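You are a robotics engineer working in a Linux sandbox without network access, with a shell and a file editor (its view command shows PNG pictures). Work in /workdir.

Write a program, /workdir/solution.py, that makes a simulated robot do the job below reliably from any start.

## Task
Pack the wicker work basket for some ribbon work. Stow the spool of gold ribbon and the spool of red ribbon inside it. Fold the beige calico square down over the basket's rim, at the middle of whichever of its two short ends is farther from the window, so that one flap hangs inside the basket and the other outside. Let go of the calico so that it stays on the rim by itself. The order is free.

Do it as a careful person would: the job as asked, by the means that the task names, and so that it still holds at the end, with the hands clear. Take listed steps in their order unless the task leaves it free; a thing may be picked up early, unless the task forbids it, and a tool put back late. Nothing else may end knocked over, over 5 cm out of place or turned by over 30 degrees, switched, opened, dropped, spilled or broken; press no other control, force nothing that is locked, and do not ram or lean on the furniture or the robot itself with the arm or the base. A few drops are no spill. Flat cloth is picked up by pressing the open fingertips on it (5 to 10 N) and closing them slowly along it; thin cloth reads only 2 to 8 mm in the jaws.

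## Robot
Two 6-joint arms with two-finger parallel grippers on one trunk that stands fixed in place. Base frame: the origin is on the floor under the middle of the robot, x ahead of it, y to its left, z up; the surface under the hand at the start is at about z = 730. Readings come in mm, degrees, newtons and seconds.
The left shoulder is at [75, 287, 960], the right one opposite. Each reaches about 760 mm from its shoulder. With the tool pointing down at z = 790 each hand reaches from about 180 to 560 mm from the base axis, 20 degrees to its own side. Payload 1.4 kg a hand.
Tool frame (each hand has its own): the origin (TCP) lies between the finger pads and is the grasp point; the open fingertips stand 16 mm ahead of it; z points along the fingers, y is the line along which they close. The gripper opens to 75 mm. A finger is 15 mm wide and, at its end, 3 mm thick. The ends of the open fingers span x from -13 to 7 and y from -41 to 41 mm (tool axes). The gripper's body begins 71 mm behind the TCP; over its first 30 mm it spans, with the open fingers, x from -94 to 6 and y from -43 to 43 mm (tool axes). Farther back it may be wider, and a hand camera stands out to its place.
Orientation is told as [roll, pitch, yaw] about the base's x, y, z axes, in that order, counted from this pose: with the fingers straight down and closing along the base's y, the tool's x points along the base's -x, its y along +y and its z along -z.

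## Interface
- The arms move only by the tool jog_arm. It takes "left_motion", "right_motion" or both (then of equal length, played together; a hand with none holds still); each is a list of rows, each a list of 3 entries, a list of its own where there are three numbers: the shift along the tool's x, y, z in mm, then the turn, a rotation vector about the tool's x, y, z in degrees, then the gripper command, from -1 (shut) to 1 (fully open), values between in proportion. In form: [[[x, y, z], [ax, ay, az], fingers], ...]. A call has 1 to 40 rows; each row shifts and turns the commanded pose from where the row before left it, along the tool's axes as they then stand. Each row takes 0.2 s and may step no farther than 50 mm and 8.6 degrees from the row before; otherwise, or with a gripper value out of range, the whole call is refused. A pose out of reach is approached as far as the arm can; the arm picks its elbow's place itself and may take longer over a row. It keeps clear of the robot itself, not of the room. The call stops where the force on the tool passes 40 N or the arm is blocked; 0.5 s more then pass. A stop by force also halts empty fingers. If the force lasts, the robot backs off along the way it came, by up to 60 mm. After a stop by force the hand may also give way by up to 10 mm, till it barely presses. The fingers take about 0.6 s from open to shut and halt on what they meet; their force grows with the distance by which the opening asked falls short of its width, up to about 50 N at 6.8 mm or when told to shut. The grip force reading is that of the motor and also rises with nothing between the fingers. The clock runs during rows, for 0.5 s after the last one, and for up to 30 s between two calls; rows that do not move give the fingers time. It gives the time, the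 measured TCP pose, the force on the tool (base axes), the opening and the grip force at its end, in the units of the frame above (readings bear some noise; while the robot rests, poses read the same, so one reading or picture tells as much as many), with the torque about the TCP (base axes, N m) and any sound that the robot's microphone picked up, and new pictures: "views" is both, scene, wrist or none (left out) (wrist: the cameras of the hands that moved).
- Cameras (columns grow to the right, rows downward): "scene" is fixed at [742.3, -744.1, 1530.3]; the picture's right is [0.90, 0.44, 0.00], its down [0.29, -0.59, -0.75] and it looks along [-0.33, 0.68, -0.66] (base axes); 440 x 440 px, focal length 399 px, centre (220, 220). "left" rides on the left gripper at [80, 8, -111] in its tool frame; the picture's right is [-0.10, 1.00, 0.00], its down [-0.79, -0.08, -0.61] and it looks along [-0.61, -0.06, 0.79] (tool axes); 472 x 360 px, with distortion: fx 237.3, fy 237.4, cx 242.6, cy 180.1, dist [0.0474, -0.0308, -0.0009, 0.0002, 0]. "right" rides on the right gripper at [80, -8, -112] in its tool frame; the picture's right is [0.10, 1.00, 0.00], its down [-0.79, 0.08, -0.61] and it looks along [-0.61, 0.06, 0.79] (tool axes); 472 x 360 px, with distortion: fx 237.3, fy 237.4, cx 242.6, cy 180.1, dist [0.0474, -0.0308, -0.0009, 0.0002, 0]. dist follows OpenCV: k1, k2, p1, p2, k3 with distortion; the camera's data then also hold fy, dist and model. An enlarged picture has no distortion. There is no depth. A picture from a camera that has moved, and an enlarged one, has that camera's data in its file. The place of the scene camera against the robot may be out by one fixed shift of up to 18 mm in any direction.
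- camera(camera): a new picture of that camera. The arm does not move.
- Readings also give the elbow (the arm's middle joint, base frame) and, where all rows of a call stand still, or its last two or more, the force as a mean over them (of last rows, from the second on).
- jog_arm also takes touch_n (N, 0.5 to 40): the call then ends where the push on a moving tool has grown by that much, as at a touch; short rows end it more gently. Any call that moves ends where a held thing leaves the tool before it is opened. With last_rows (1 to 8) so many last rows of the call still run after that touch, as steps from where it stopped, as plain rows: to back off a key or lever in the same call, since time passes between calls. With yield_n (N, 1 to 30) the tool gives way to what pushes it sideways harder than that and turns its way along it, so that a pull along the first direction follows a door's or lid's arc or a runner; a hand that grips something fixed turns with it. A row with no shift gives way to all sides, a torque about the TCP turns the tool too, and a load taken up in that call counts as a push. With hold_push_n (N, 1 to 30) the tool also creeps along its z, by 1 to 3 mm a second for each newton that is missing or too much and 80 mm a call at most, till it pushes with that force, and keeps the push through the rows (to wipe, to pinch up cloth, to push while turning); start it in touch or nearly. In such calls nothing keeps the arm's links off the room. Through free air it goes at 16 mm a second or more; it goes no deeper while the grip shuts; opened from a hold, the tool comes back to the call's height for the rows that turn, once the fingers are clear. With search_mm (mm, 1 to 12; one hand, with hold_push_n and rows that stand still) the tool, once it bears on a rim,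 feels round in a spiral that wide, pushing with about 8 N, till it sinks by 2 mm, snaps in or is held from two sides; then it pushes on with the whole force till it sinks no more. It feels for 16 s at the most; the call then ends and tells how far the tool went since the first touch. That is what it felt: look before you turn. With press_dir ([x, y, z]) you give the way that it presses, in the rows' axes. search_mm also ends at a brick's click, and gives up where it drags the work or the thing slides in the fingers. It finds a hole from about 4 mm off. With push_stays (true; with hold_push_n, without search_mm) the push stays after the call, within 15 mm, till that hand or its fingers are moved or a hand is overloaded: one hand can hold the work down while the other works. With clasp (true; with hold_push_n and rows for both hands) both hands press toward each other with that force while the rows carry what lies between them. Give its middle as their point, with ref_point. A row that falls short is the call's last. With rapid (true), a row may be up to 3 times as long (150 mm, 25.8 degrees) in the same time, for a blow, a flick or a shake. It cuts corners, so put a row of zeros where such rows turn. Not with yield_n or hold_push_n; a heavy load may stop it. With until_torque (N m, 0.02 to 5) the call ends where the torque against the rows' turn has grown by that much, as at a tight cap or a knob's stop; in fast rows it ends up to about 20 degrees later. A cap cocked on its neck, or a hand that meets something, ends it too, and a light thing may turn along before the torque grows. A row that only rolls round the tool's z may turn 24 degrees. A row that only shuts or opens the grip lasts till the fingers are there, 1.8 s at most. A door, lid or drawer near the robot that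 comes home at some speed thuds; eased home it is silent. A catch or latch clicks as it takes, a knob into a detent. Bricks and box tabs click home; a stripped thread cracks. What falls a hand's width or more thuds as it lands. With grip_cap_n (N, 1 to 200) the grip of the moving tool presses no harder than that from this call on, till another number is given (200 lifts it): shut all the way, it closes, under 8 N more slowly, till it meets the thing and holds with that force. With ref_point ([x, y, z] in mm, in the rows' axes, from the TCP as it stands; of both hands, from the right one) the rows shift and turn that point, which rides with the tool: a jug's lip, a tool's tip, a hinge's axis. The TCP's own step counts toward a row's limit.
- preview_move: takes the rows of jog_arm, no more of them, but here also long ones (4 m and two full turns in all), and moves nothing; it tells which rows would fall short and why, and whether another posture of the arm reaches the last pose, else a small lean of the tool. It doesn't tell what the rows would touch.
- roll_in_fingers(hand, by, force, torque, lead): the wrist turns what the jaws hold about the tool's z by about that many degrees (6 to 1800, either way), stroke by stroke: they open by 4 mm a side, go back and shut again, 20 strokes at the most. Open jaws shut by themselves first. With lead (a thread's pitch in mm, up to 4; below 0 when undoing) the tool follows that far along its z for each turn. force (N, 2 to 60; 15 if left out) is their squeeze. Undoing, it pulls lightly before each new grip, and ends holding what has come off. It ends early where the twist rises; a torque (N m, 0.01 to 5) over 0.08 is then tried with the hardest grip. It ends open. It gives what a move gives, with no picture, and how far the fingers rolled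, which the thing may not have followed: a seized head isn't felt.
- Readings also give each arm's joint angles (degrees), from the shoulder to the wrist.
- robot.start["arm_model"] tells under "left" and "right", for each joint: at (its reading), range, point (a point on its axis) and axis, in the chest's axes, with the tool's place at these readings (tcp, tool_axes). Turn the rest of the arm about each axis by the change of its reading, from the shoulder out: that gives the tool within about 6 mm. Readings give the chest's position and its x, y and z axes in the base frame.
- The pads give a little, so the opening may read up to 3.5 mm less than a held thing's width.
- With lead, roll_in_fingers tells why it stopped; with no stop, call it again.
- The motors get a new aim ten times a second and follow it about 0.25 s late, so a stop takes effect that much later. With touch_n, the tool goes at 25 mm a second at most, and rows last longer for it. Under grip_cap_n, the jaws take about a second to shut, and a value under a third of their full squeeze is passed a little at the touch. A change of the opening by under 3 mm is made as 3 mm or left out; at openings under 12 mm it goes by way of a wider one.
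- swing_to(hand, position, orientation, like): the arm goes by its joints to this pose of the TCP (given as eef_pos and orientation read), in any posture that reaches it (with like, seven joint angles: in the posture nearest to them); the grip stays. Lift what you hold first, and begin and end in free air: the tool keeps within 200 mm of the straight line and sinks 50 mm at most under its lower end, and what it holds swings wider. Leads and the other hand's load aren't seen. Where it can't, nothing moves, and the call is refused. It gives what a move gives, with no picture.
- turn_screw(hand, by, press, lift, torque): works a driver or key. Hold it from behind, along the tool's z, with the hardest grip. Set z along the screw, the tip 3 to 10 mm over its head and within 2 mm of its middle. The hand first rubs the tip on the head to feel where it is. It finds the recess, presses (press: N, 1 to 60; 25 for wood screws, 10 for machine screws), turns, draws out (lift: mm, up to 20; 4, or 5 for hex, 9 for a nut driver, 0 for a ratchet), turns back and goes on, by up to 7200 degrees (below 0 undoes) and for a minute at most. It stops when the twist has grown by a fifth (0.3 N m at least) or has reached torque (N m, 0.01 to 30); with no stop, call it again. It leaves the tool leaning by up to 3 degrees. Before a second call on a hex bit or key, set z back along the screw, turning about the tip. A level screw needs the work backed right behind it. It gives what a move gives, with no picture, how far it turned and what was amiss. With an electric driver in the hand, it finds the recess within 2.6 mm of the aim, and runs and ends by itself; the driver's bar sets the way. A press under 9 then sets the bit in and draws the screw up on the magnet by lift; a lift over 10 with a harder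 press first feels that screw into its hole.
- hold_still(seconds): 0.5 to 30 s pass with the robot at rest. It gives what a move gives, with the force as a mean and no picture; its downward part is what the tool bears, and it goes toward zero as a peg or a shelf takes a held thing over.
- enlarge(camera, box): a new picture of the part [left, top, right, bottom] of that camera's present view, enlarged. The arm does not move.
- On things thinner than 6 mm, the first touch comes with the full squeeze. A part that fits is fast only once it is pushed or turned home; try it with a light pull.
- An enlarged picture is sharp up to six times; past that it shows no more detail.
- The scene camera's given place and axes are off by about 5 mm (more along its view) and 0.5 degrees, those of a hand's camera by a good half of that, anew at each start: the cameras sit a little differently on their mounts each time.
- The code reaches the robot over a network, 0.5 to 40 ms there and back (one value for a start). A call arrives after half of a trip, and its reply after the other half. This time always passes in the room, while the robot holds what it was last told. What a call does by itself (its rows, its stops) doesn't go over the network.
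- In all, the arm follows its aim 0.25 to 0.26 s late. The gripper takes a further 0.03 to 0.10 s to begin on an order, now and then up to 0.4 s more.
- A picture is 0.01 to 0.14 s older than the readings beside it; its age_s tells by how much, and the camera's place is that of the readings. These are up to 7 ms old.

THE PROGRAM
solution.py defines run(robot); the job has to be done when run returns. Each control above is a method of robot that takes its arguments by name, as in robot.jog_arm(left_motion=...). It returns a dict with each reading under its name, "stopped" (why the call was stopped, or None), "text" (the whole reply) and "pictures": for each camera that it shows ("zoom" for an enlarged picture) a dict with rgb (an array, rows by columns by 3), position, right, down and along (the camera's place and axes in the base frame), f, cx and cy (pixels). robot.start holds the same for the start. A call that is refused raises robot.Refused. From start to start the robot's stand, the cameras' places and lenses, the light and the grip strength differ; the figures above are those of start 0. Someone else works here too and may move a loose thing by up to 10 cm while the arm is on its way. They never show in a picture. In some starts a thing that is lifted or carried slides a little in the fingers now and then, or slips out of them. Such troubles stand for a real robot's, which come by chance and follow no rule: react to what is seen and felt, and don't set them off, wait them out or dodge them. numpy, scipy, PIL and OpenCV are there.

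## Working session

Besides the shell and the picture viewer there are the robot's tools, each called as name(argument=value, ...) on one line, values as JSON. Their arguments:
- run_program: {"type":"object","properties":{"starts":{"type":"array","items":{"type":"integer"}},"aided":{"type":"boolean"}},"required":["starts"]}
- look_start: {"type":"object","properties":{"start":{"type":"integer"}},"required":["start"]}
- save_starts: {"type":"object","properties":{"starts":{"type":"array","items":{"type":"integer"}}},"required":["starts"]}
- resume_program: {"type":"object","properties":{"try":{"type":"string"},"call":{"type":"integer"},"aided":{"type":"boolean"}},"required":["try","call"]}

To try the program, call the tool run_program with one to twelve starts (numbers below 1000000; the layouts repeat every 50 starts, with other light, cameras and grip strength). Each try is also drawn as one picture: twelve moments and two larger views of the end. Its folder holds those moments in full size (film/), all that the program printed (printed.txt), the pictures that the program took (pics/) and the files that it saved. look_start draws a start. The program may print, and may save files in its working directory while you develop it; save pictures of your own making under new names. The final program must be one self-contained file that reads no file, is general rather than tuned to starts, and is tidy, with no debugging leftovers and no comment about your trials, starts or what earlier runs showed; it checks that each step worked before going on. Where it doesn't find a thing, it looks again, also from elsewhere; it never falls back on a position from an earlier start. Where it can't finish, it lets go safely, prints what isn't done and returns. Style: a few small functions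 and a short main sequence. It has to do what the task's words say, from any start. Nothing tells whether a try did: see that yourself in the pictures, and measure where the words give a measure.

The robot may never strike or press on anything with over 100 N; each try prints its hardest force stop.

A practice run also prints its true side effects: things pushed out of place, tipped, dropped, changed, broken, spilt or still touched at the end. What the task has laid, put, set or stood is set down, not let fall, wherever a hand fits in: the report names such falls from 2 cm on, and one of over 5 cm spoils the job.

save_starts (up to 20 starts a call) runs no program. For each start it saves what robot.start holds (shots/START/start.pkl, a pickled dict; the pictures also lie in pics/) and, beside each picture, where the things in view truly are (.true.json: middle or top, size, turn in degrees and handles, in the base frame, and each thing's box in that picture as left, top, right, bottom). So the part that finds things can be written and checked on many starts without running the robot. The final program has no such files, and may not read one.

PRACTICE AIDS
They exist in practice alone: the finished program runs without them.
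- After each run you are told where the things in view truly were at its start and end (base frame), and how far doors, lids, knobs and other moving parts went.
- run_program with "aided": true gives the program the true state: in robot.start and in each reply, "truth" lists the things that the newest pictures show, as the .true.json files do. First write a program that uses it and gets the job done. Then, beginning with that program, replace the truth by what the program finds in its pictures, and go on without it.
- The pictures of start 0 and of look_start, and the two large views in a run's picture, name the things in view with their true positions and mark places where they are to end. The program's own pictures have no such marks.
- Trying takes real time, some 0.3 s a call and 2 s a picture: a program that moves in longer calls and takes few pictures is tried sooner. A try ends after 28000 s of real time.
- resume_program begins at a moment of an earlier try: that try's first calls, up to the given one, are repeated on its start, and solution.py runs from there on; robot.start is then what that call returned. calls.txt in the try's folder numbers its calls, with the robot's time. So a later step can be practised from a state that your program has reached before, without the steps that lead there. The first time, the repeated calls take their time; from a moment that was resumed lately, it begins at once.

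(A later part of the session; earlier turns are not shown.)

```bash
cd /workdir; cat src/dev.py; cat b.sh; ls runs/044_start60; cat runs/044_start60/log.txt | head -150
```

```text
# ================= dev harness
import pickle, builtins
def log(*a):
    with open('log.txt','a') as f: builtins.print(*a,file=f)
class Spy:
    def __init__(s,robot):
        s.r=robot;s.start=robot.start;s.Refused=robot.Refused;s.n=0;s.tag='';s.last=robot.start;s.k=0
    def __getattr__(s,name):
        f=getattr(s.r,name)
        def call(**k):
            import sys
            fr=sys._getframe(1);names=[]
            while fr and len(names)<5 and fr.f_code.co_name not in('run','_run'): names.append(fr.f_code.co_name);fr=fr.f_back
            tag='<'.join(n for n in names if n not in('play','<listcomp>','<genexpr>'))
            try: r=f(**k)
            except s.Refused as e:
                log('REFUSED',tag,e);raise
            s.n+=1;s.last=r
            if name=='jog_arm':
                for h in('left','right'):
                    if h+'_motion' in k:
                        log(s.n,tag,h[0],'t',r['time'],'n',len(k[h+'_motion']),r[h+'_eef_pos'],r[h+'_orientation'],'F',r[h+'_wrist_force'],'w',r[h+'_gripper_width'],r[h+'_gripper_force'],'q',np.int32(r[h+'_joint angles']).tolist(),r['stopped'] or '',[l for l in r['text'].split('\n') if 'sound' in l or 'short' in l] or '')
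            for cam,p in (r.get('pictures') or {}).items():
                s.k+=1
                d={a:b for a,b in r.items() if a not in('pictures','text')};d['pic']=p;d['tag']=tag;d['cam']=k.get('camera',cam)
                pickle.dump(d,open(f'p{s.k:03d}.pkl','wb'));log(s.n,'   pic',s.k,d['cam'],tag)
            return r
        return call
def _ti(self,*a):
    Exception.__init__(self,*a);log('TROUBLE',*a)
Trouble.__init__=_ti
def _wrap(name):
    f=globals()[name]
    def g(*a,**k):
        r=f(*a,**k)
        def sh(v):
            if isinstance(v,Basket): return (int(v.centre[0]),int(v.centre[1]),'yaw',round(float(v.yaw),1))
            if isinstance(v,Grasp): return (v.arm.side,round(float(v.toward)),v.tilt,round(float(v.twist)),bool(v.standing))
            if isinstance(v,np.ndarray): return np.round(v,1).tolist() if v.size<4 else v.shape
            if isinstance(v,(float,np.floating)): return round(float(v),3)
            return v
        log('      =',name,[x for x in a if isinstance(x,str)],[sh(v) for v in r] if isinstance(r,tuple) else sh(r))
        return r
    globals()[name]=g
for _n in('basket_in','spool_in','flange_in','calico_in','window_in','calico_hangs','calico_edge_in','place_for_packing','pick_spool','ribbon_in','flap_in','calico_offset_in','pinch_calico'): _wrap(_n)
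_bs=Bench.bare_share
def _bs2(self,c):
    r=_bs(self,c);log('      = bare',round(float(r),3));return r
Bench.bare_share=_bs2
_run=run
def run(robot):
    spy=Spy(robot)
    log('START',start_id(robot))
    try: _run(spy)
    except Exception:
        import traceback;log(traceback.format_exc());raise
cd /workdir && python3 mk.py src/head.py src/arm.py src/see.py src/job.py src/dev.py && python3 -c "import ast;ast.parse(open('solution.py').read())" && echo built
calls.txt
film
film.png
log.txt
p001.pkl
p002.pkl
p003.pkl
p004.pkl
p005.pkl
p006.pkl
p007.pkl
p008.pkl
p009.pkl
p010.pkl
p011.pkl
p012.pkl
p013.pkl
p014.pkl
p015.pkl
p016.pkl
p017.pkl
p018.pkl
p019.pkl
p020.pkl
p021.pkl
p022.pkl
p023.pkl
p024.pkl
p025.pkl
p026.pkl
p027.pkl
p028.pkl
p029.pkl
p030.pkl
p031.pkl
p032.pkl
p033.pkl
p034.pkl
p035.pkl
p036.pkl
p037.pkl
p038.pkl
p039.pkl
p040.pkl
p041.pkl
p042.pkl
p043.pkl
p044.pkl
p045.pkl
p046.pkl
p047.pkl
p048.pkl
p049.pkl
p050.pkl
p051.pkl
p052.pkl
p053.pkl
p054.pkl
p055.pkl
p056.pkl
p057.pkl
p058.pkl
p059.pkl
p060.pkl
p061.pkl
p062.pkl
p063.pkl
p064.pkl
p065.pkl
p066.pkl
p067.pkl
p068.pkl
p069.pkl
p070.pkl
p071.pkl
pics
printed.txt
solution.py
START None
1 move<travel<park<survey l t 3.3 n 14 [191.4, 549.2, 997.9] [0.0, 0.3, 19.9] F [-1.7, -0.5, -1.5] w 74.9 0.1 q [-56, 9, 0, 89, 80, 90, -36]  
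2 move<travel<park<survey r t 4.7 n 4 [189.7, -544.2, 1000.3] [0.0, 0.3, -20.3] F [-0.4, 3.1, -0.3] w 74.9 0.1 q [-56, 8, 0, 90, 80, 90, -36]  
3    pic 1 scene scene<search<find_spool<align_scene_camera<survey
      = spool_in ['gold'] [0.66, [590.0, -130.0, 765.0], [0.0, 0.0, 1.0]]
4    pic 2 scene scene<search<find_spool<align_scene_camera<survey
      = spool_in ['gold'] [0.812, [590.0, -126.0, 765.0], [0.0, 0.0, 1.0]]
5    pic 3 scene scene<scene_sighting<align_scene_camera<survey<attempt
      = flange_in [] [0.928, [593.6, -129.8, 809.9]]
6 move<travel<sight_spool<align_scene_camera r t 8.6 n 15 [521.2, -152.6, 911.9] [0.1, -32.0, 18.6] F [-7.5, -3.6, -2.6] w 74.9 0.1 q [17, 28, 0, 86, 32, 89, 0]  
7 move<sight_spool<align_scene_camera<survey r t 10.0 n 4 [553.4, -138.1, 864.5] [-0.2, -31.8, 18.6] F [-6.2, -1.8, 0.1] w 74.9 0.0 q [18, 39, 0, 80, 27, 90, 0]  
8    pic 4 right picture<sight_spool<align_scene_camera<survey<attempt
      = spool_in ['gold'] [0.684, [608.0, -142.0, 765.0], [0.0, 0.0, 1.0]]
      = flange_in [] [0.759, [603.8, -139.5, 800.4]]
9 move<sight_spool<align_scene_camera<survey r t 11.1 n 2 [567.8, -147.6, 867.0] [0.0, -32.9, 17.4] F [-5.6, -1.5, -1.0] w 74.9 0.2 q [16, 41, 0, 78, 28, 89, 0]  
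10    pic 5 right picture<sight_spool<align_scene_camera<survey<attempt
      = spool_in ['gold'] [0.658, [605.8, -141.5, 765.0], [0.0, 0.0, 1.0]]
      = flange_in [] [0.794, [604.8, -141.4, 800.3]]
11 move<park<align_scene_camera<survey r t 12.6 n 4 [569.1, -148.0, 915.2] [0.0, -31.6, 17.4] F [-0.7, 0.0, -2.4] w 74.9 0.0 q [16, 40, 0, 67, 40, 89, 0]  
12 move<travel<park<align_scene_camera r t 16.2 n 15 [192.1, -548.8, 1004.5] [0.5, -1.0, -19.7] F [-1.4, 3.5, -1.2] w 74.9 0.2 q [-57, 9, 0, 88, 81, 89, -37]  
13    pic 6 scene scene<scene_sighting<align_scene_camera<survey<attempt
      = flange_in [] [0.926, [592.4, -128.8, 807.5]]
14    pic 7 scene scene<search<find_spool<survey<attempt
      = spool_in ['gold'] [0.66, [608.0, -146.0, 765.0], [0.0, 0.0, 1.0]]
15    pic 8 scene scene<search<find_spool<survey<attempt
      = spool_in ['gold'] [0.817, [606.0, -142.0, 765.0], [0.0, 0.0, 1.0]]
16    pic 9 scene scene<search<find_spool<survey<attempt
      = spool_in ['red'] [0.751, [642.0, -32.0, 765.0], [0.0, 0.0, 1.0]]
17    pic 10 scene scene<search<find_spool<survey<attempt
      = spool_in ['red'] [0.841, [640.0, -32.0, 765.0], [0.0, 0.0, 1.0]]
18    pic 11 scene scene<search<find_basket<hang_calico<attempt
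      = basket_in [] [0.9, [708.6, 114.7, 820.0], (708, 114, 'yaw', -0.9)]
19    pic 12 scene scene<search<find_basket<hang_calico<attempt
      = basket_in [] [0.962, [707.1, 115.2, 820.0], (707, 115, 'yaw', -0.8)]
20 move<travel<find_window<hang_calico l t 20.5 n 14 [469.9, 227.1, 1176.1] [-0.8, -79.7, -8.9] F [-5.2, 1.4, -4.8] w 74.9 0.1 q [10, -17, 0, 109, 8, 90, 0]  
21    pic 13 left picture<find_window<hang_calico<attempt
      = window_in [] [0.117, -18.877]
22 move<travel<park<find_window l t 23.9 n 14 [197.3, 545.6, 1004.5] [0.2, -1.0, 19.9] F [-3.0, -4.4, -3.1] w 74.9 0.1 q [-55, 9, 0, 89, 80, 89, -35]  
23    pic 14 scene scene<search<hover_over_calico<pinch_calico<g
      = calico_in [] [1.04, [402.2, 162.7, 730.0], (9887, 3)]
24    pic 15 scene scene<search<hover_over_calico<pinch_calico<g
      = calico_in [] [1.014, [402.8, 162.8, 730.0], (9638, 3)]
25    pic 16 scene scene<bare_share<_bs2<hover_over_calico<pinch_calico
      = bare 0.0
26 move<travel<hover_over_calico<pinch_calico l t 27.7 n 15 [458.9, 181.7, 881.6] [-5.7, -0.1, -90.4] F [-8.2, 3.8, -0.7] w 74.9 0.1 q [21, 43, 0, 67, 74, 87, -69]  
27 move<arrive<hover_over_calico<pinch_calico l t 29.8 n 8 [458.9, 178.4, 773.9] [-5.5, -0.2, -90.8] F [0.0, 1.2, 2.2] w 74.9 0.1 q [21, 51, 0, 78, 55, 87, -69]  
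28 move<arrive<hover_over_calico<pinch_calico l t 30.6 n 1 [456.6, 180.1, 766.8] [-6.3, 0.0, -91.1] F [-4.8, 0.3, 1.6] w 74.9 0.1 q [21, 52, 0, 78, 54, 87, -69]  
29    pic 17 left picture<hover_over_calico<pinch_calico<g<hang_calico
      = calico_edge_in [] 47
30    pic 18 scene scene<bare_share<_bs2<hover_over_calico<pinch_calico
      = bare 0.0
31 move<pinch_calico<g<hang_calico l t 31.8 n 3 [455.7, 180.5, 752.7] [-6.8, 0.2, -91.1] F [-4.8, 1.7, 3.7] w 74.9 0.0 q [21, 54, 0, 78, 53, 87, -69]  
32 fingers<pinch_calico<g<hang_calico l t 33.8 n 7 [456.6, 180.0, 750.6] [-6.5, 0.2, -90.9] F [-3.8, 0.9, 7.6] w 74.6 0.1 q [21, 54, 0, 78, 52, 87, -69]  
33 pinch_calico<g<hang_calico<attempt l t 44.7 n 23 [467.9, 179.0, 742.6] [-3.5, 0.7, -91.0] F [2.5, -1.6, 10.6] w 1.6 50.9 q [21, 55, 0, 79, 49, 89, -69]  
34    pic 19 left picture<pinch_calico<g<hang_calico<attempt
      = calico_edge_in [] 13
35 move<pinch_calico<g<hang_calico l t 46.1 n 4 [452.9, 182.0, 754.8] [-6.9, 0.7, -90.9] F [-1.0, 0.0, -1.0] w 1.6 51.2 q [21, 53, 0, 79, 53, 88, -69]  
      = pinch_calico [] 123
36 move<fold_over_rim<hang_calico<attempt l t 48.5 n 9 [490.4, 133.3, 886.8] [-0.8, -1.9, -91.3] F [-8.0, 4.7, -3.3] w 1.6 50.7 q [25, 51, 0, 51, 76, 88, -65]  
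37    pic 20 scene scene<bare_share<_bs2<check_basket<fold_over_rim
      = bare 0.0
38 move<fold_over_rim<hang_calico<attempt l t 50.3 n 6 [543.5, 135.7, 893.5] [12.7, 1.2, -90.7] F [9.2, -4.0, 2.2] w 1.6 51.0 q [25, 51, 0, 51, 66, 96, -66]  
39 move<fold_over_rim<hang_calico<attempt l t 51.4 n 3 [581.5, 134.9, 899.0] [21.8, -0.1, -90.9] F [-2.7, 1.1, -1.7] w 1.6 51.0 q [24, 51, 0, 53, 55, 98, -68]  
40 move<arrive<fold_over_rim<hang_calico l t 52.8 n 4 [588.5, 127.6, 879.3] [23.0, 0.0, -90.8] F [-8.4, 4.1, -2.0] w 1.6 51.0 q [24, 53, 0, 53, 51, 99, -67]  
41 move<arrive<fold_over_rim<hang_calico l t 53.7 n 2 [587.6, 122.4, 870.8] [22.6, 0.0, -90.6] F [-8.3, 4.5, -2.3] w 1.6 51.2 q [25, 54, 0, 53, 51, 99, -66]  
42 move<arrive<fold_over_rim<hang_calico l t 55.9 n 8 [599.3, 120.9, 822.0] [22.5, 0.0, -90.7] F [-11.1, 4.9, 0.7] w 1.6 51.4 q [25, 60, 0, 53, 45, 99, -67]  
43 fingers<fold_over_rim<hang_calico<attempt l t 57.0 n 2 [599.5, 120.9, 820.4] [22.3, 0.1, -90.7] F [-8.1, 2.4, 0.1] w 19.8 0.0 q [25, 61, 0, 52, 45, 99, -67]  
44 move<fold_over_rim<hang_calico<attempt l t 59.3 n 9 [591.2, 124.1, 898.8] [25.5, 0.1, -90.7] F [-6.3, 3.9, -3.0] w 19.8 0.1 q [25, 51, 0, 53, 51, 100, -67]  
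45 move<park<hang_calico<attempt l t 60.3 n 2 [581.0, 128.0, 929.1] [25.3, 0.2, -90.8] F [-1.0, 1.3, -3.1] w 19.8 0.0 q [25, 48, 0, 52, 55, 100, -67]  
46 move<travel<park<hang_calico l t 64.4 n 18 [187.2, 544.9, 1000.4] [-0.2, -0.8, 19.6] F [-2.2, -3.8, -2.6] w 74.9 0.0 q [-57, 7, 0, 91, 80, 89, -37]  
47    pic 21 scene scene<search<find_basket<hang_calico<attempt
      = basket_in [] [0.821, [707.9, 114.8, 820.0], (707, 114, 'yaw', -0.8)]
48    pic 22 scene scene<search<find_basket<hang_calico<attempt
      = basket_in [] [0.844, [708.7, 114.6, 820.0], (708, 114, 'yaw', -1.0)]
49    pic 23 scene scene<calico_hangs<g<hang_calico<attempt
50 move<travel<calico_hangs<g l t 68.2 n 14 [481.3, 124.9, 924.8] [-0.5, -12.5, -0.3] F [-10.6, 4.0, -3.3] w 74.9 0.0 q [22, 41, 0, 59, 67, 94, 21]  
51    pic 24 left picture<calico_hangs<g<hang_calico<attempt
      = flap_in [] 102.0
52 move<travel<park<calico_hangs l t 71.6 n 14 [193.3, 542.9, 1002.4] [0.1, 0.0, 20.1] F [0.1, -2.0, -2.1] w 74.9 0.1 q [-55, 8, 0, 90, 81, 90, -35]  
      = calico_hangs [] True
53    pic 25 scene scene<search<find_spool<stow_spool<attempt
      = spool_in ['gold'] [0.763, [606.0, -142.0, 765.0], [0.0, 0.0, 1.0]]
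54    pic 26 scene scene<search<find_spool<stow_spool<attempt
      = spool_in ['gold'] [0.804, [606.0, -142.0, 765.0], [0.0, 0.0, 1.0]]
55    pic 27 scene scene<search<find_basket<stow_spool<attempt
      = basket_in [] [0.821, [708.3, 115.0, 820.0], (708, 114, 'yaw', -0.8)]
56    pic 28 scene scene<search<find_basket<stow_spool<attempt
      = basket_in [] [0.843, [708.8, 115.0, 820.0], (708, 115, 'yaw', -1.0)]
      = place_for_packing ['gold'] (467, 118, 'yaw', -0.8)
57 move<travel<slide_basket<bring_basket l t 81.7 n 16 [522.7, 134.2, 936.9] [14.4, -0.4, -90.7] F [-11.1, 5.5, -3.0] w 64.0 0.0 q [26, 43, 0, 56, 67, 95, -65]  
58 move<arrive<slide_basket<bring_basket l t 83.5 n 6 [549.1, 120.6, 865.6] [13.6, 0.3, -91.1] F [-2.4, 1.2, 0.3] w 64.0 0.0 q [26, 54, 0, 52, 60, 96, -65]  
59    pic 29 scene scene<bare_share<_bs2<check_basket<slide_basket
      = bare 0.0
60 move<arrive<slide_basket<bring_basket l t 85.3 n 6 [562.3, 117.0, 808.1] [13.9, 0.3, -91.4] F [-11.2, 6.4, 0.3] w 64.0 0.1 q [26, 60, 0, 54, 52, 96, -65]  
61 fingers<slide_basket<bring_basket<stow_spool l t 89.0 n 3 [565.1, 116.9, 808.6] [14.5, 0.0, -90.8] F [-7.1, 3.5, -0.7] w 10.6 24.0 q [26, 60, 0, 53, 52, 96, -65]  
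62 move<arrive<slide_basket<bring_basket l t 95.4 n 29 [325.5, 120.8, 809.7] [14.6, -0.2, -91.5] F [3.1, -2.8, 0.1] w 10.6 22.6 q [44, 19, 0, 124, 24, 99, -47]  
63 move<slide_basket<bring_basket<stow_spool l t 96.1 n 1 [327.7, 123.6, 808.9] [13.9, 0.0, -91.3] F [-5.2, 2.4, 1.2] w 10.6 22.7 q [44, 20, 0, 124, 25, 99, -48]  
64 fingers<slide_basket<bring_basket<stow_spool l t 97.8 n 2 [330.3, 124.6, 807.6] [13.6, 0.1, -91.3] F [0.1, 0.7, 0.9] w 63.4 0.0 q [43, 20, 0, 123, 25, 99, -48]  
65 move<slide_basket<bring_basket<stow_spool l t 99.4 n 5 [311.9, 127.2, 869.1] [12.6, 0.6, -91.4] F [1.4, 1.1, -3.0] w 63.4 0.1 q [45, 10, 0, 120, 40, 99, -46]  
66 move<park<slide_basket<bring_basket l t 100.7 n 4 [313.1, 125.9, 930.5] [12.7, 0.5, -91.4] F [3.7, -1.9, -0.8] w 63.4 0.1 q [45, 6, 0, 110, 54, 99, -46]  
67 move<travel<park<slide_basket l t 104.1 n 14 [191.0, 544.9, 1002.6] [-0.1, -0.7, 19.4] F [0.3, 0.1, 0.0] w 74.6 0.1 q [-56, 8, 0, 90, 80, 89, -37]  
68    pic 30 scene scene<search<find_basket<slide_basket<bring_basket
      = basket_in [] [0.803, [474.8, 122.0, 820.0], (474, 121, 'yaw', -4.2)]
69    pic 31 scene scene<search<find_basket<slide_basket<bring_basket
      = basket_in [] [0.844, [476.0, 122.5, 820.0], (476, 122, 'yaw', -3.8)]
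      = place_for_packing ['gold'] (476, 122, 'yaw', -3.8)
70 move<travel<sight_spool<pick_spool r t 113.4 n 15 [538.3, -162.8, 908.9] [0.2, -31.7, 16.2] F [-8.9, -3.0, -1.3] w 74.9 0.0 q [15, 32, 0, 82, 33, 89, 0]  
71 move<sight_spool<pick_spool<g r t 114.7 n 4 [567.2, -154.1, 866.1] [0.2, -31.7, 16.1] F [-10.4, -3.7, -0.7] w 74.9 0.2 q [16, 41, 0, 76, 29, 89, 0]  
72    pic 32 right picture<sight_spool<pick_spool<g<stow_spool
      = spool_in ['gold'] [0.713, [608.0, -138.0, 765.0], [0.0, 0.0, 1.0]]
      = flange_in [] [0.777, [606.2, -138.8, 800.6]]
73 move<sight_spool<pick_spool<g r t 115.7 n 1 [569.9, -149.1, 866.7] [0.0, -32.6, 16.0] F [-2.4, -1.3, 1.7] w 74.9 0.0 q [16, 41, 0, 76, 28, 90, 0]  
74    pic 33 right picture<sight_spool<pick_spool<g<stow_spool
      = spool_in ['gold'] [0.689, [604.2, -138.8, 765.0], [0.0, 0.0, 1.0]]
      = flange_in [] [0.79, [605.0, -138.7, 800.2]]
75 move<arrive<pick_spool<g r t 118.2 n 9 [563.8, -150.9, 793.2] [-0.1, -32.3, 16.4] F [0.4, -1.5, 2.5] w 74.9 0.1 q [16, 46, 0, 85, 15, 90, 0]  
76 move<arrive<pick_spool<g r t 119.0 n 1 [561.6, -151.4, 789.8] [-0.1, -32.3, 16.4] F [0.5, -0.5, 2.0] w 74.9 0.1 q [16, 46, 0, 86, 14, 90, 0]  
77    pic 34 right picture<pick_spool<g<stow_spool<attempt
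      = ribbon_in ['gold'] [0.839, -2.0]
78 move<arrive<pick_spool<g r t 120.8 n 6 [601.2, -139.8, 789.1] [0.2, -32.2, 16.3] F [-8.1, -2.2, 1.6] w 74.9 0.0 q [16, 55, 0, 69, 22, 89, 0]  
79 fingers<pick_spool<g<stow_spool r t 122.9 n 5 [601.2, -140.2, 789.0] [0.0, -31.7, 16.3] F [-1.9, -0.5, 0.7] w 67.2 14.5 q [16, 56, 0, 68, 23, 90, 0]  
80 move<pick_spool<g<stow_spool r t 125.3 n 9 [583.4, -145.3, 892.0] [0.1, -29.7, 16.5] F [1.9, 0.6, -3.1] w 67.2 14.4 q [16, 47, 0, 60, 42, 89, 0]  
      = pick_spool ['gold'] [('right', 16, 32, 0, True), [-1.0, 3.3, 0.2]]
81    pic 35 scene scene<bare_share<_bs2<check_basket<place_spool
      = bare 0.0
82 move<arrive<place_spool<stow_spool r t 128.7 n 14 [498.1, 85.9, 926.0] [-1.7, -38.8, 57.2] F [-3.1, -3.1, -0.9] w 66.6 14.1 q [39, 48, 0, 53, 39, 80, -13]  
83 move<arrive<place_spool<stow_spool r t 129.6 n 2 [496.3, 89.4, 912.3] [-0.1, -37.9, 56.9] F [-4.9, -3.9, -1.3] w 66.6 14.8 q [39, 50, 0, 53, 39, 79, -13]  
84 move<place_spool<stow_spool<attempt r t 135.8 n 28 [494.7, 88.0, 909.9] [0.8, -38.4, 56.4] F [-3.5, -3.9, -0.7] w 65.3 14.1 q [39, 49, 0, 55, 38, 78, -13]  
85    pic 36 scene scene<bare_share<_bs2<check_basket<place_spool
      = bare 0.0
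86 move<arrive<place_spool<stow_spool r t 138.0 n 8 [500.9, 93.9, 828.8] [-0.2, -33.0, 56.9] F [-2.9, -2.6, -0.4] w 65.3 14.0 q [40, 60, 0, 50, 36, 81, -14]  
87 move<arrive<place_spool<stow_spool r t 138.7 n 1 [498.3, 92.1, 818.4] [0.0, -32.6, 56.8] F [3.2, 2.2, -1.1] w 65.3 14.6 q [40, 60, 0, 53, 34, 81, -13]  
88 move<arrive<place_spool<stow_spool r t 139.5 n 1 [499.4, 93.5, 824.7] [-0.1, -32.8, 56.9] F [0.4, -0.5, -2.1] w 65.3 14.6 q [40, 60, 0, 51, 35, 81, -13]  
89 move<arrive<place_spool<stow_spool r t 141.0 n 5 [499.5, 92.9, 801.8] [0.0, -32.4, 56.5] F [-3.3, -1.9, 2.0] w 65.3 14.4 q [40, 62, 0, 53, 32, 81, -13]  
90 move<arrive<place_spool<stow_spool r t 141.8 n 1 [502.2, 94.5, 800.1] [-0.3, -32.5, 56.5] F [4.9, 4.5, 0.1] w 65.3 15.2 q [40, 63, 0, 51, 33, 81, -13]  
91 move<arrive<place_spool<stow_spool r t 142.5 n 1 [502.3, 96.1, 799.7] [-0.5, -32.8, 56.7] F [8.6, 7.3, 2.2] w 65.3 14.6 q [40, 63, 0, 52, 32, 81, -13]  
92 move<arrive<place_spool<stow_spool r t 143.2 n 1 [501.7, 95.5, 799.4] [-0.6, -33.1, 57.0] F [6.0, 4.9, 1.7] w 65.3 14.4 q [40, 62, 0, 53, 31, 81, -13]  
93 fingers<place_spool<stow_spool<attempt r t 144.6 n 3 [499.9, 93.9, 798.3] [-0.4, -32.5, 56.8] F [-0.8, -0.5, 0.8] w 74.9 0.0 q [40, 62, 0, 53, 32, 81, -13]  
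94 move<place_spool<stow_spool<attempt r t 147.3 n 11 [472.3, 58.1, 869.2] [0.9, -29.8, 56.3] F [-3.9, -2.6, -1.4] w 74.9 0.3 q [39, 48, 0, 62, 40, 80, -14]  
95    pic 37 right picture<place_spool<stow_spool<attempt
      = flange_in [] [0.723, [497.4, 92.4, 814.2]]
96 move<park<place_spool<stow_spool r t 148.9 n 4 [468.1, 53.7, 930.0] [0.9, -29.7, 56.3] F [3.5, 3.2, -1.3] w 74.9 0.1 q [39, 46, 0, 52, 52, 80, -15]  
97 move<travel<park<place_spool r t 153.0 n 18 [194.5, -547.4, 997.3] [1.2, -0.6, -19.9] F [-1.4, 1.6, -1.9] w 74.9 0.0 q [-56, 9, 0, 89, 80, 88, -36]  
98    pic 38 scene scene<search<find_spool<stow_spool<attempt
      = spool_in ['red'] [0.822, [638.0, -32.0, 765.0], [0.0, 0.0, 1.0]]
99    pic 39 scene scene<search<find_spool<stow_spool<attempt
      = spool_in ['red'] [0.835, [640.0, -32.0, 765.0], [0.0, 0.0, 1.0]]
100    pic 40 scene scene<search<find_basket<stow_spool<attempt
      = basket_in [] [0.699, [474.2, 121.7, 820.0], (474, 121, 'yaw', -4.0)]
101    pic 41 scene scene<search<find_basket<stow_spool<attempt
```

```bash
cd /workdir && cat off4.py; cat off.py; cat ends.py; cat sm.py
```

```text
import sys,glob,pickle,re,numpy as np
exec(open('src/head.py').read()+open('src/arm.py').read()+open('src/see.py').read())
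from mont import mont
ims=[];L=[];E=[]
for d in sorted(sum([glob.glob(a) for a in sys.argv[1:]],[])):
    log=open(d+'/log.txt').read()
    for m in re.finditer(r'pic (\d+) left picture<centre_calico',log):
        k=int(m[1]);p=pickle.load(open(f'{d}/p{k:03d}.pkl','rb'))
        q=re.findall(r"= basket_in \[\] \[.*?\((\d+), (-?\d+), 'yaw', (\S+?)\)",log[:m.start()])[-1]
        b=Basket([float(q[0]),float(q[1])],float(q[2]))
        t={o['name']:o for o in pickle.load(open(f'{d}/p{k-1:03d}.pkl','rb'))['truth']}
        tb=t['work basket'];c=np.array(t['calico square']['centre'])-tb['centre'];y=np.radians(tb['yaw']);side=-c[0]*np.sin(y)+c[1]*np.cos(y)
        o=calico_offset_in(p['pic'],b)
        view=View(p['pic'],b.point(-120),150,axes=(-b.axes[1],-b.axes[0]))
        rgb=cv2.remap(p['pic']['rgb'],np.float32(project(p['pic'],view.points)),None,cv2.INTER_LINEAR)[:,:,::-1]
        ims.append(np.uint8(255*np.clip(rgb[15:115]/np.percentile(rgb,99),0,1)));L.append(d.split('start')[1]+f' true {side:.0f} m {o if o is None else round(o)}');E.append((o or 0)-side)
print(np.round(E),np.mean(E),np.std(E))
mont(ims,'view/a.png',5,1.7,L)
import sys,glob,pickle,numpy as np
exec(open('src/head.py').read()+open('src/arm.py').read()+open('src/see.py').read())
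from mont import mont
D=pickle.load(open('/tmp/off.pkl','rb'))
def rim_points(basket,s,inset):
    straight=BASKET_HALF[1]-CORNER;r=CORNER-7
    a=np.clip((np.abs(s)-straight)/r,0,np.pi/2)
    along=-(BASKET_HALF[0]-CORNER)-(CORNER-inset)*np.cos(a)+np.maximum(np.abs(s)-straight-r*np.pi/2,0)
    across=np.sign(s)*(np.minimum(np.abs(s),straight)+(CORNER-inset)*np.sin(a))
    return basket.centre+np.c_[along,across,0*s]@basket.axes
def meas(pic,basket,mode):
    view=View(pic,basket.point(-RIM_LINE),150)
    cl=view.stuff('cloth')
    if mode==0:
        near=(np.abs(basket.outside(view.points)+7)<7)&(basket.local(view.points)[...,0]<-80)
        w=cl*near
        return np.sum(w*basket.local(view.points)[...,1])/(w.sum()+1),w.sum()/near.sum(),view,cl*(0.5+0.5*near)
    if mode==1:
        near=(np.abs(basket.outside(view.points)+7)<7)&(basket.local(view.points)[...,0]<-80)
        a=basket.local(view.points)[...,1][(opened(cl>0.5,3)>0)&near]
        return (np.percentile(a,[2,98]).mean() if len(a) else 0),len(a)/near.sum(),view,cl*(0.5+0.5*near)
if __name__=='__main__':
  for mode in (0,1):
    E=[];ims=[];L=[]
    for f,pic,c,yaw,side,b in D:
        o,sh,view,cl=meas(pic,Basket(c,yaw),mode)
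        E.append((o,side,sh))
        if mode==1 and (abs(o-side)>17 or sh<0.3) and len(ims)<48:
            px=np.float32(project(pic,view.points));rgb=cv2.remap(pic['rgb'],px,None,cv2.INTER_LINEAR)[:,:,::-1]
            ims+= [rgb,np.uint8(np.dstack([cl*255]*3))];L+=[f[5:-9],f'{o:.0f} {side:.0f} {sh:.2f}']
    E=np.array(E);e=E[:,0]-E[:,1]
    print(mode,'err mean',e.mean().round(1),'sd',e.std().round(1),'pct',np.percentile(e,[0,5,50,95,100]).round(),'slope',np.polyfit(E[:,1],E[:,0],1).round(2),'share',np.percentile(E[:,2],[0,5,50,100]).round(2))
  mont(ims,'view/a.png',8,1.1,L)
import sys,glob,pickle,cv2,re,numpy as np
from mont import mont
# last calico_hangs picture and last basket zoom of each run
ims=[];L=[]
for run in sorted(glob.glob(sys.argv[1]),key=lambda s:int(s.split('start')[-1])):
    last={}
    for f in sorted(glob.glob(run+'/p*.pkl')):
        d=pickle.load(open(f,'rb'))
        if 'calico_hangs' in d['tag'] and d['cam']!='scene': last['h']=d
        if 'find_basket' in d['tag'] and d['cam']=='scene': last['s']=d
    for k in 'sh':
        if k in last:
            im=last[k]['pic']['rgb'][:,:,::-1];h,w=im.shape[:2]
            if k=='h': im=im[int(h*.08):int(h*.68),int(w*.22):int(w*.8)][::-1,::-1]
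            else: im=im[int(h*.08):int(h*.92),int(w*.08):int(w*.92)]
            im=np.uint8(255*np.clip(im/np.percentile(im,99.5),0,1)**.8)
            ims.append(cv2.resize(im,(320,240),interpolation=cv2.INTER_AREA));L.append(run.split('start')[-1])
mont(ims,'view/a.png',int(sys.argv[2]) if len(sys.argv)>2 else 4,float(sys.argv[3]) if len(sys.argv)>3 else 1,L)
import sys,glob,re,os
# summary of runs: troubles and key figures
for d in sorted(glob.glob(sys.argv[1]),key=lambda s:(s.split('_')[0],int(s.split('start')[-1]))):
    if not os.path.exists(d+'/log.txt'): print(d,'no log');continue
    L=open(d+'/log.txt').read().split('\n');n='';out=[]
    for l in L:
        m=re.match(r'(\d+) ',l)
        if m: n=m.group(1)
        if l.startswith('TROUBLE') or l.startswith('REFUSED') or 'Error' in l: out.append(f'[{n}] '+l.replace('TROUBLE ','')[:70])
        m=re.search(r'\[["\'](.*(sound|short).*)',l)
        if m and not (out and out[-1].endswith('SHORT')): out.append(f'[{n}] '+('SHORT' if 'short' in l else m.group(1)[:70]))
        m=re.search(r'= calico_edge_in \[\] (.*)',l)
        if m: out.append('e'+m.group(1))
        m=re.search(r'^\d+ pinch_calico.* w ([\d.]+)',l)
        if m: out.append('w'+m.group(1))
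        m=re.search(r'= (ribbon_in|pinch_calico|flap_in) \[.*?\] (.*)',l)
        if m: out.append(m.group(1)[0]+re.sub(r'(\d\d\.|[1-9]\.)\d+',r'\1',m.group(2)).replace(', ',','))
    print(d.split('/')[-1],' '.join(out))
```

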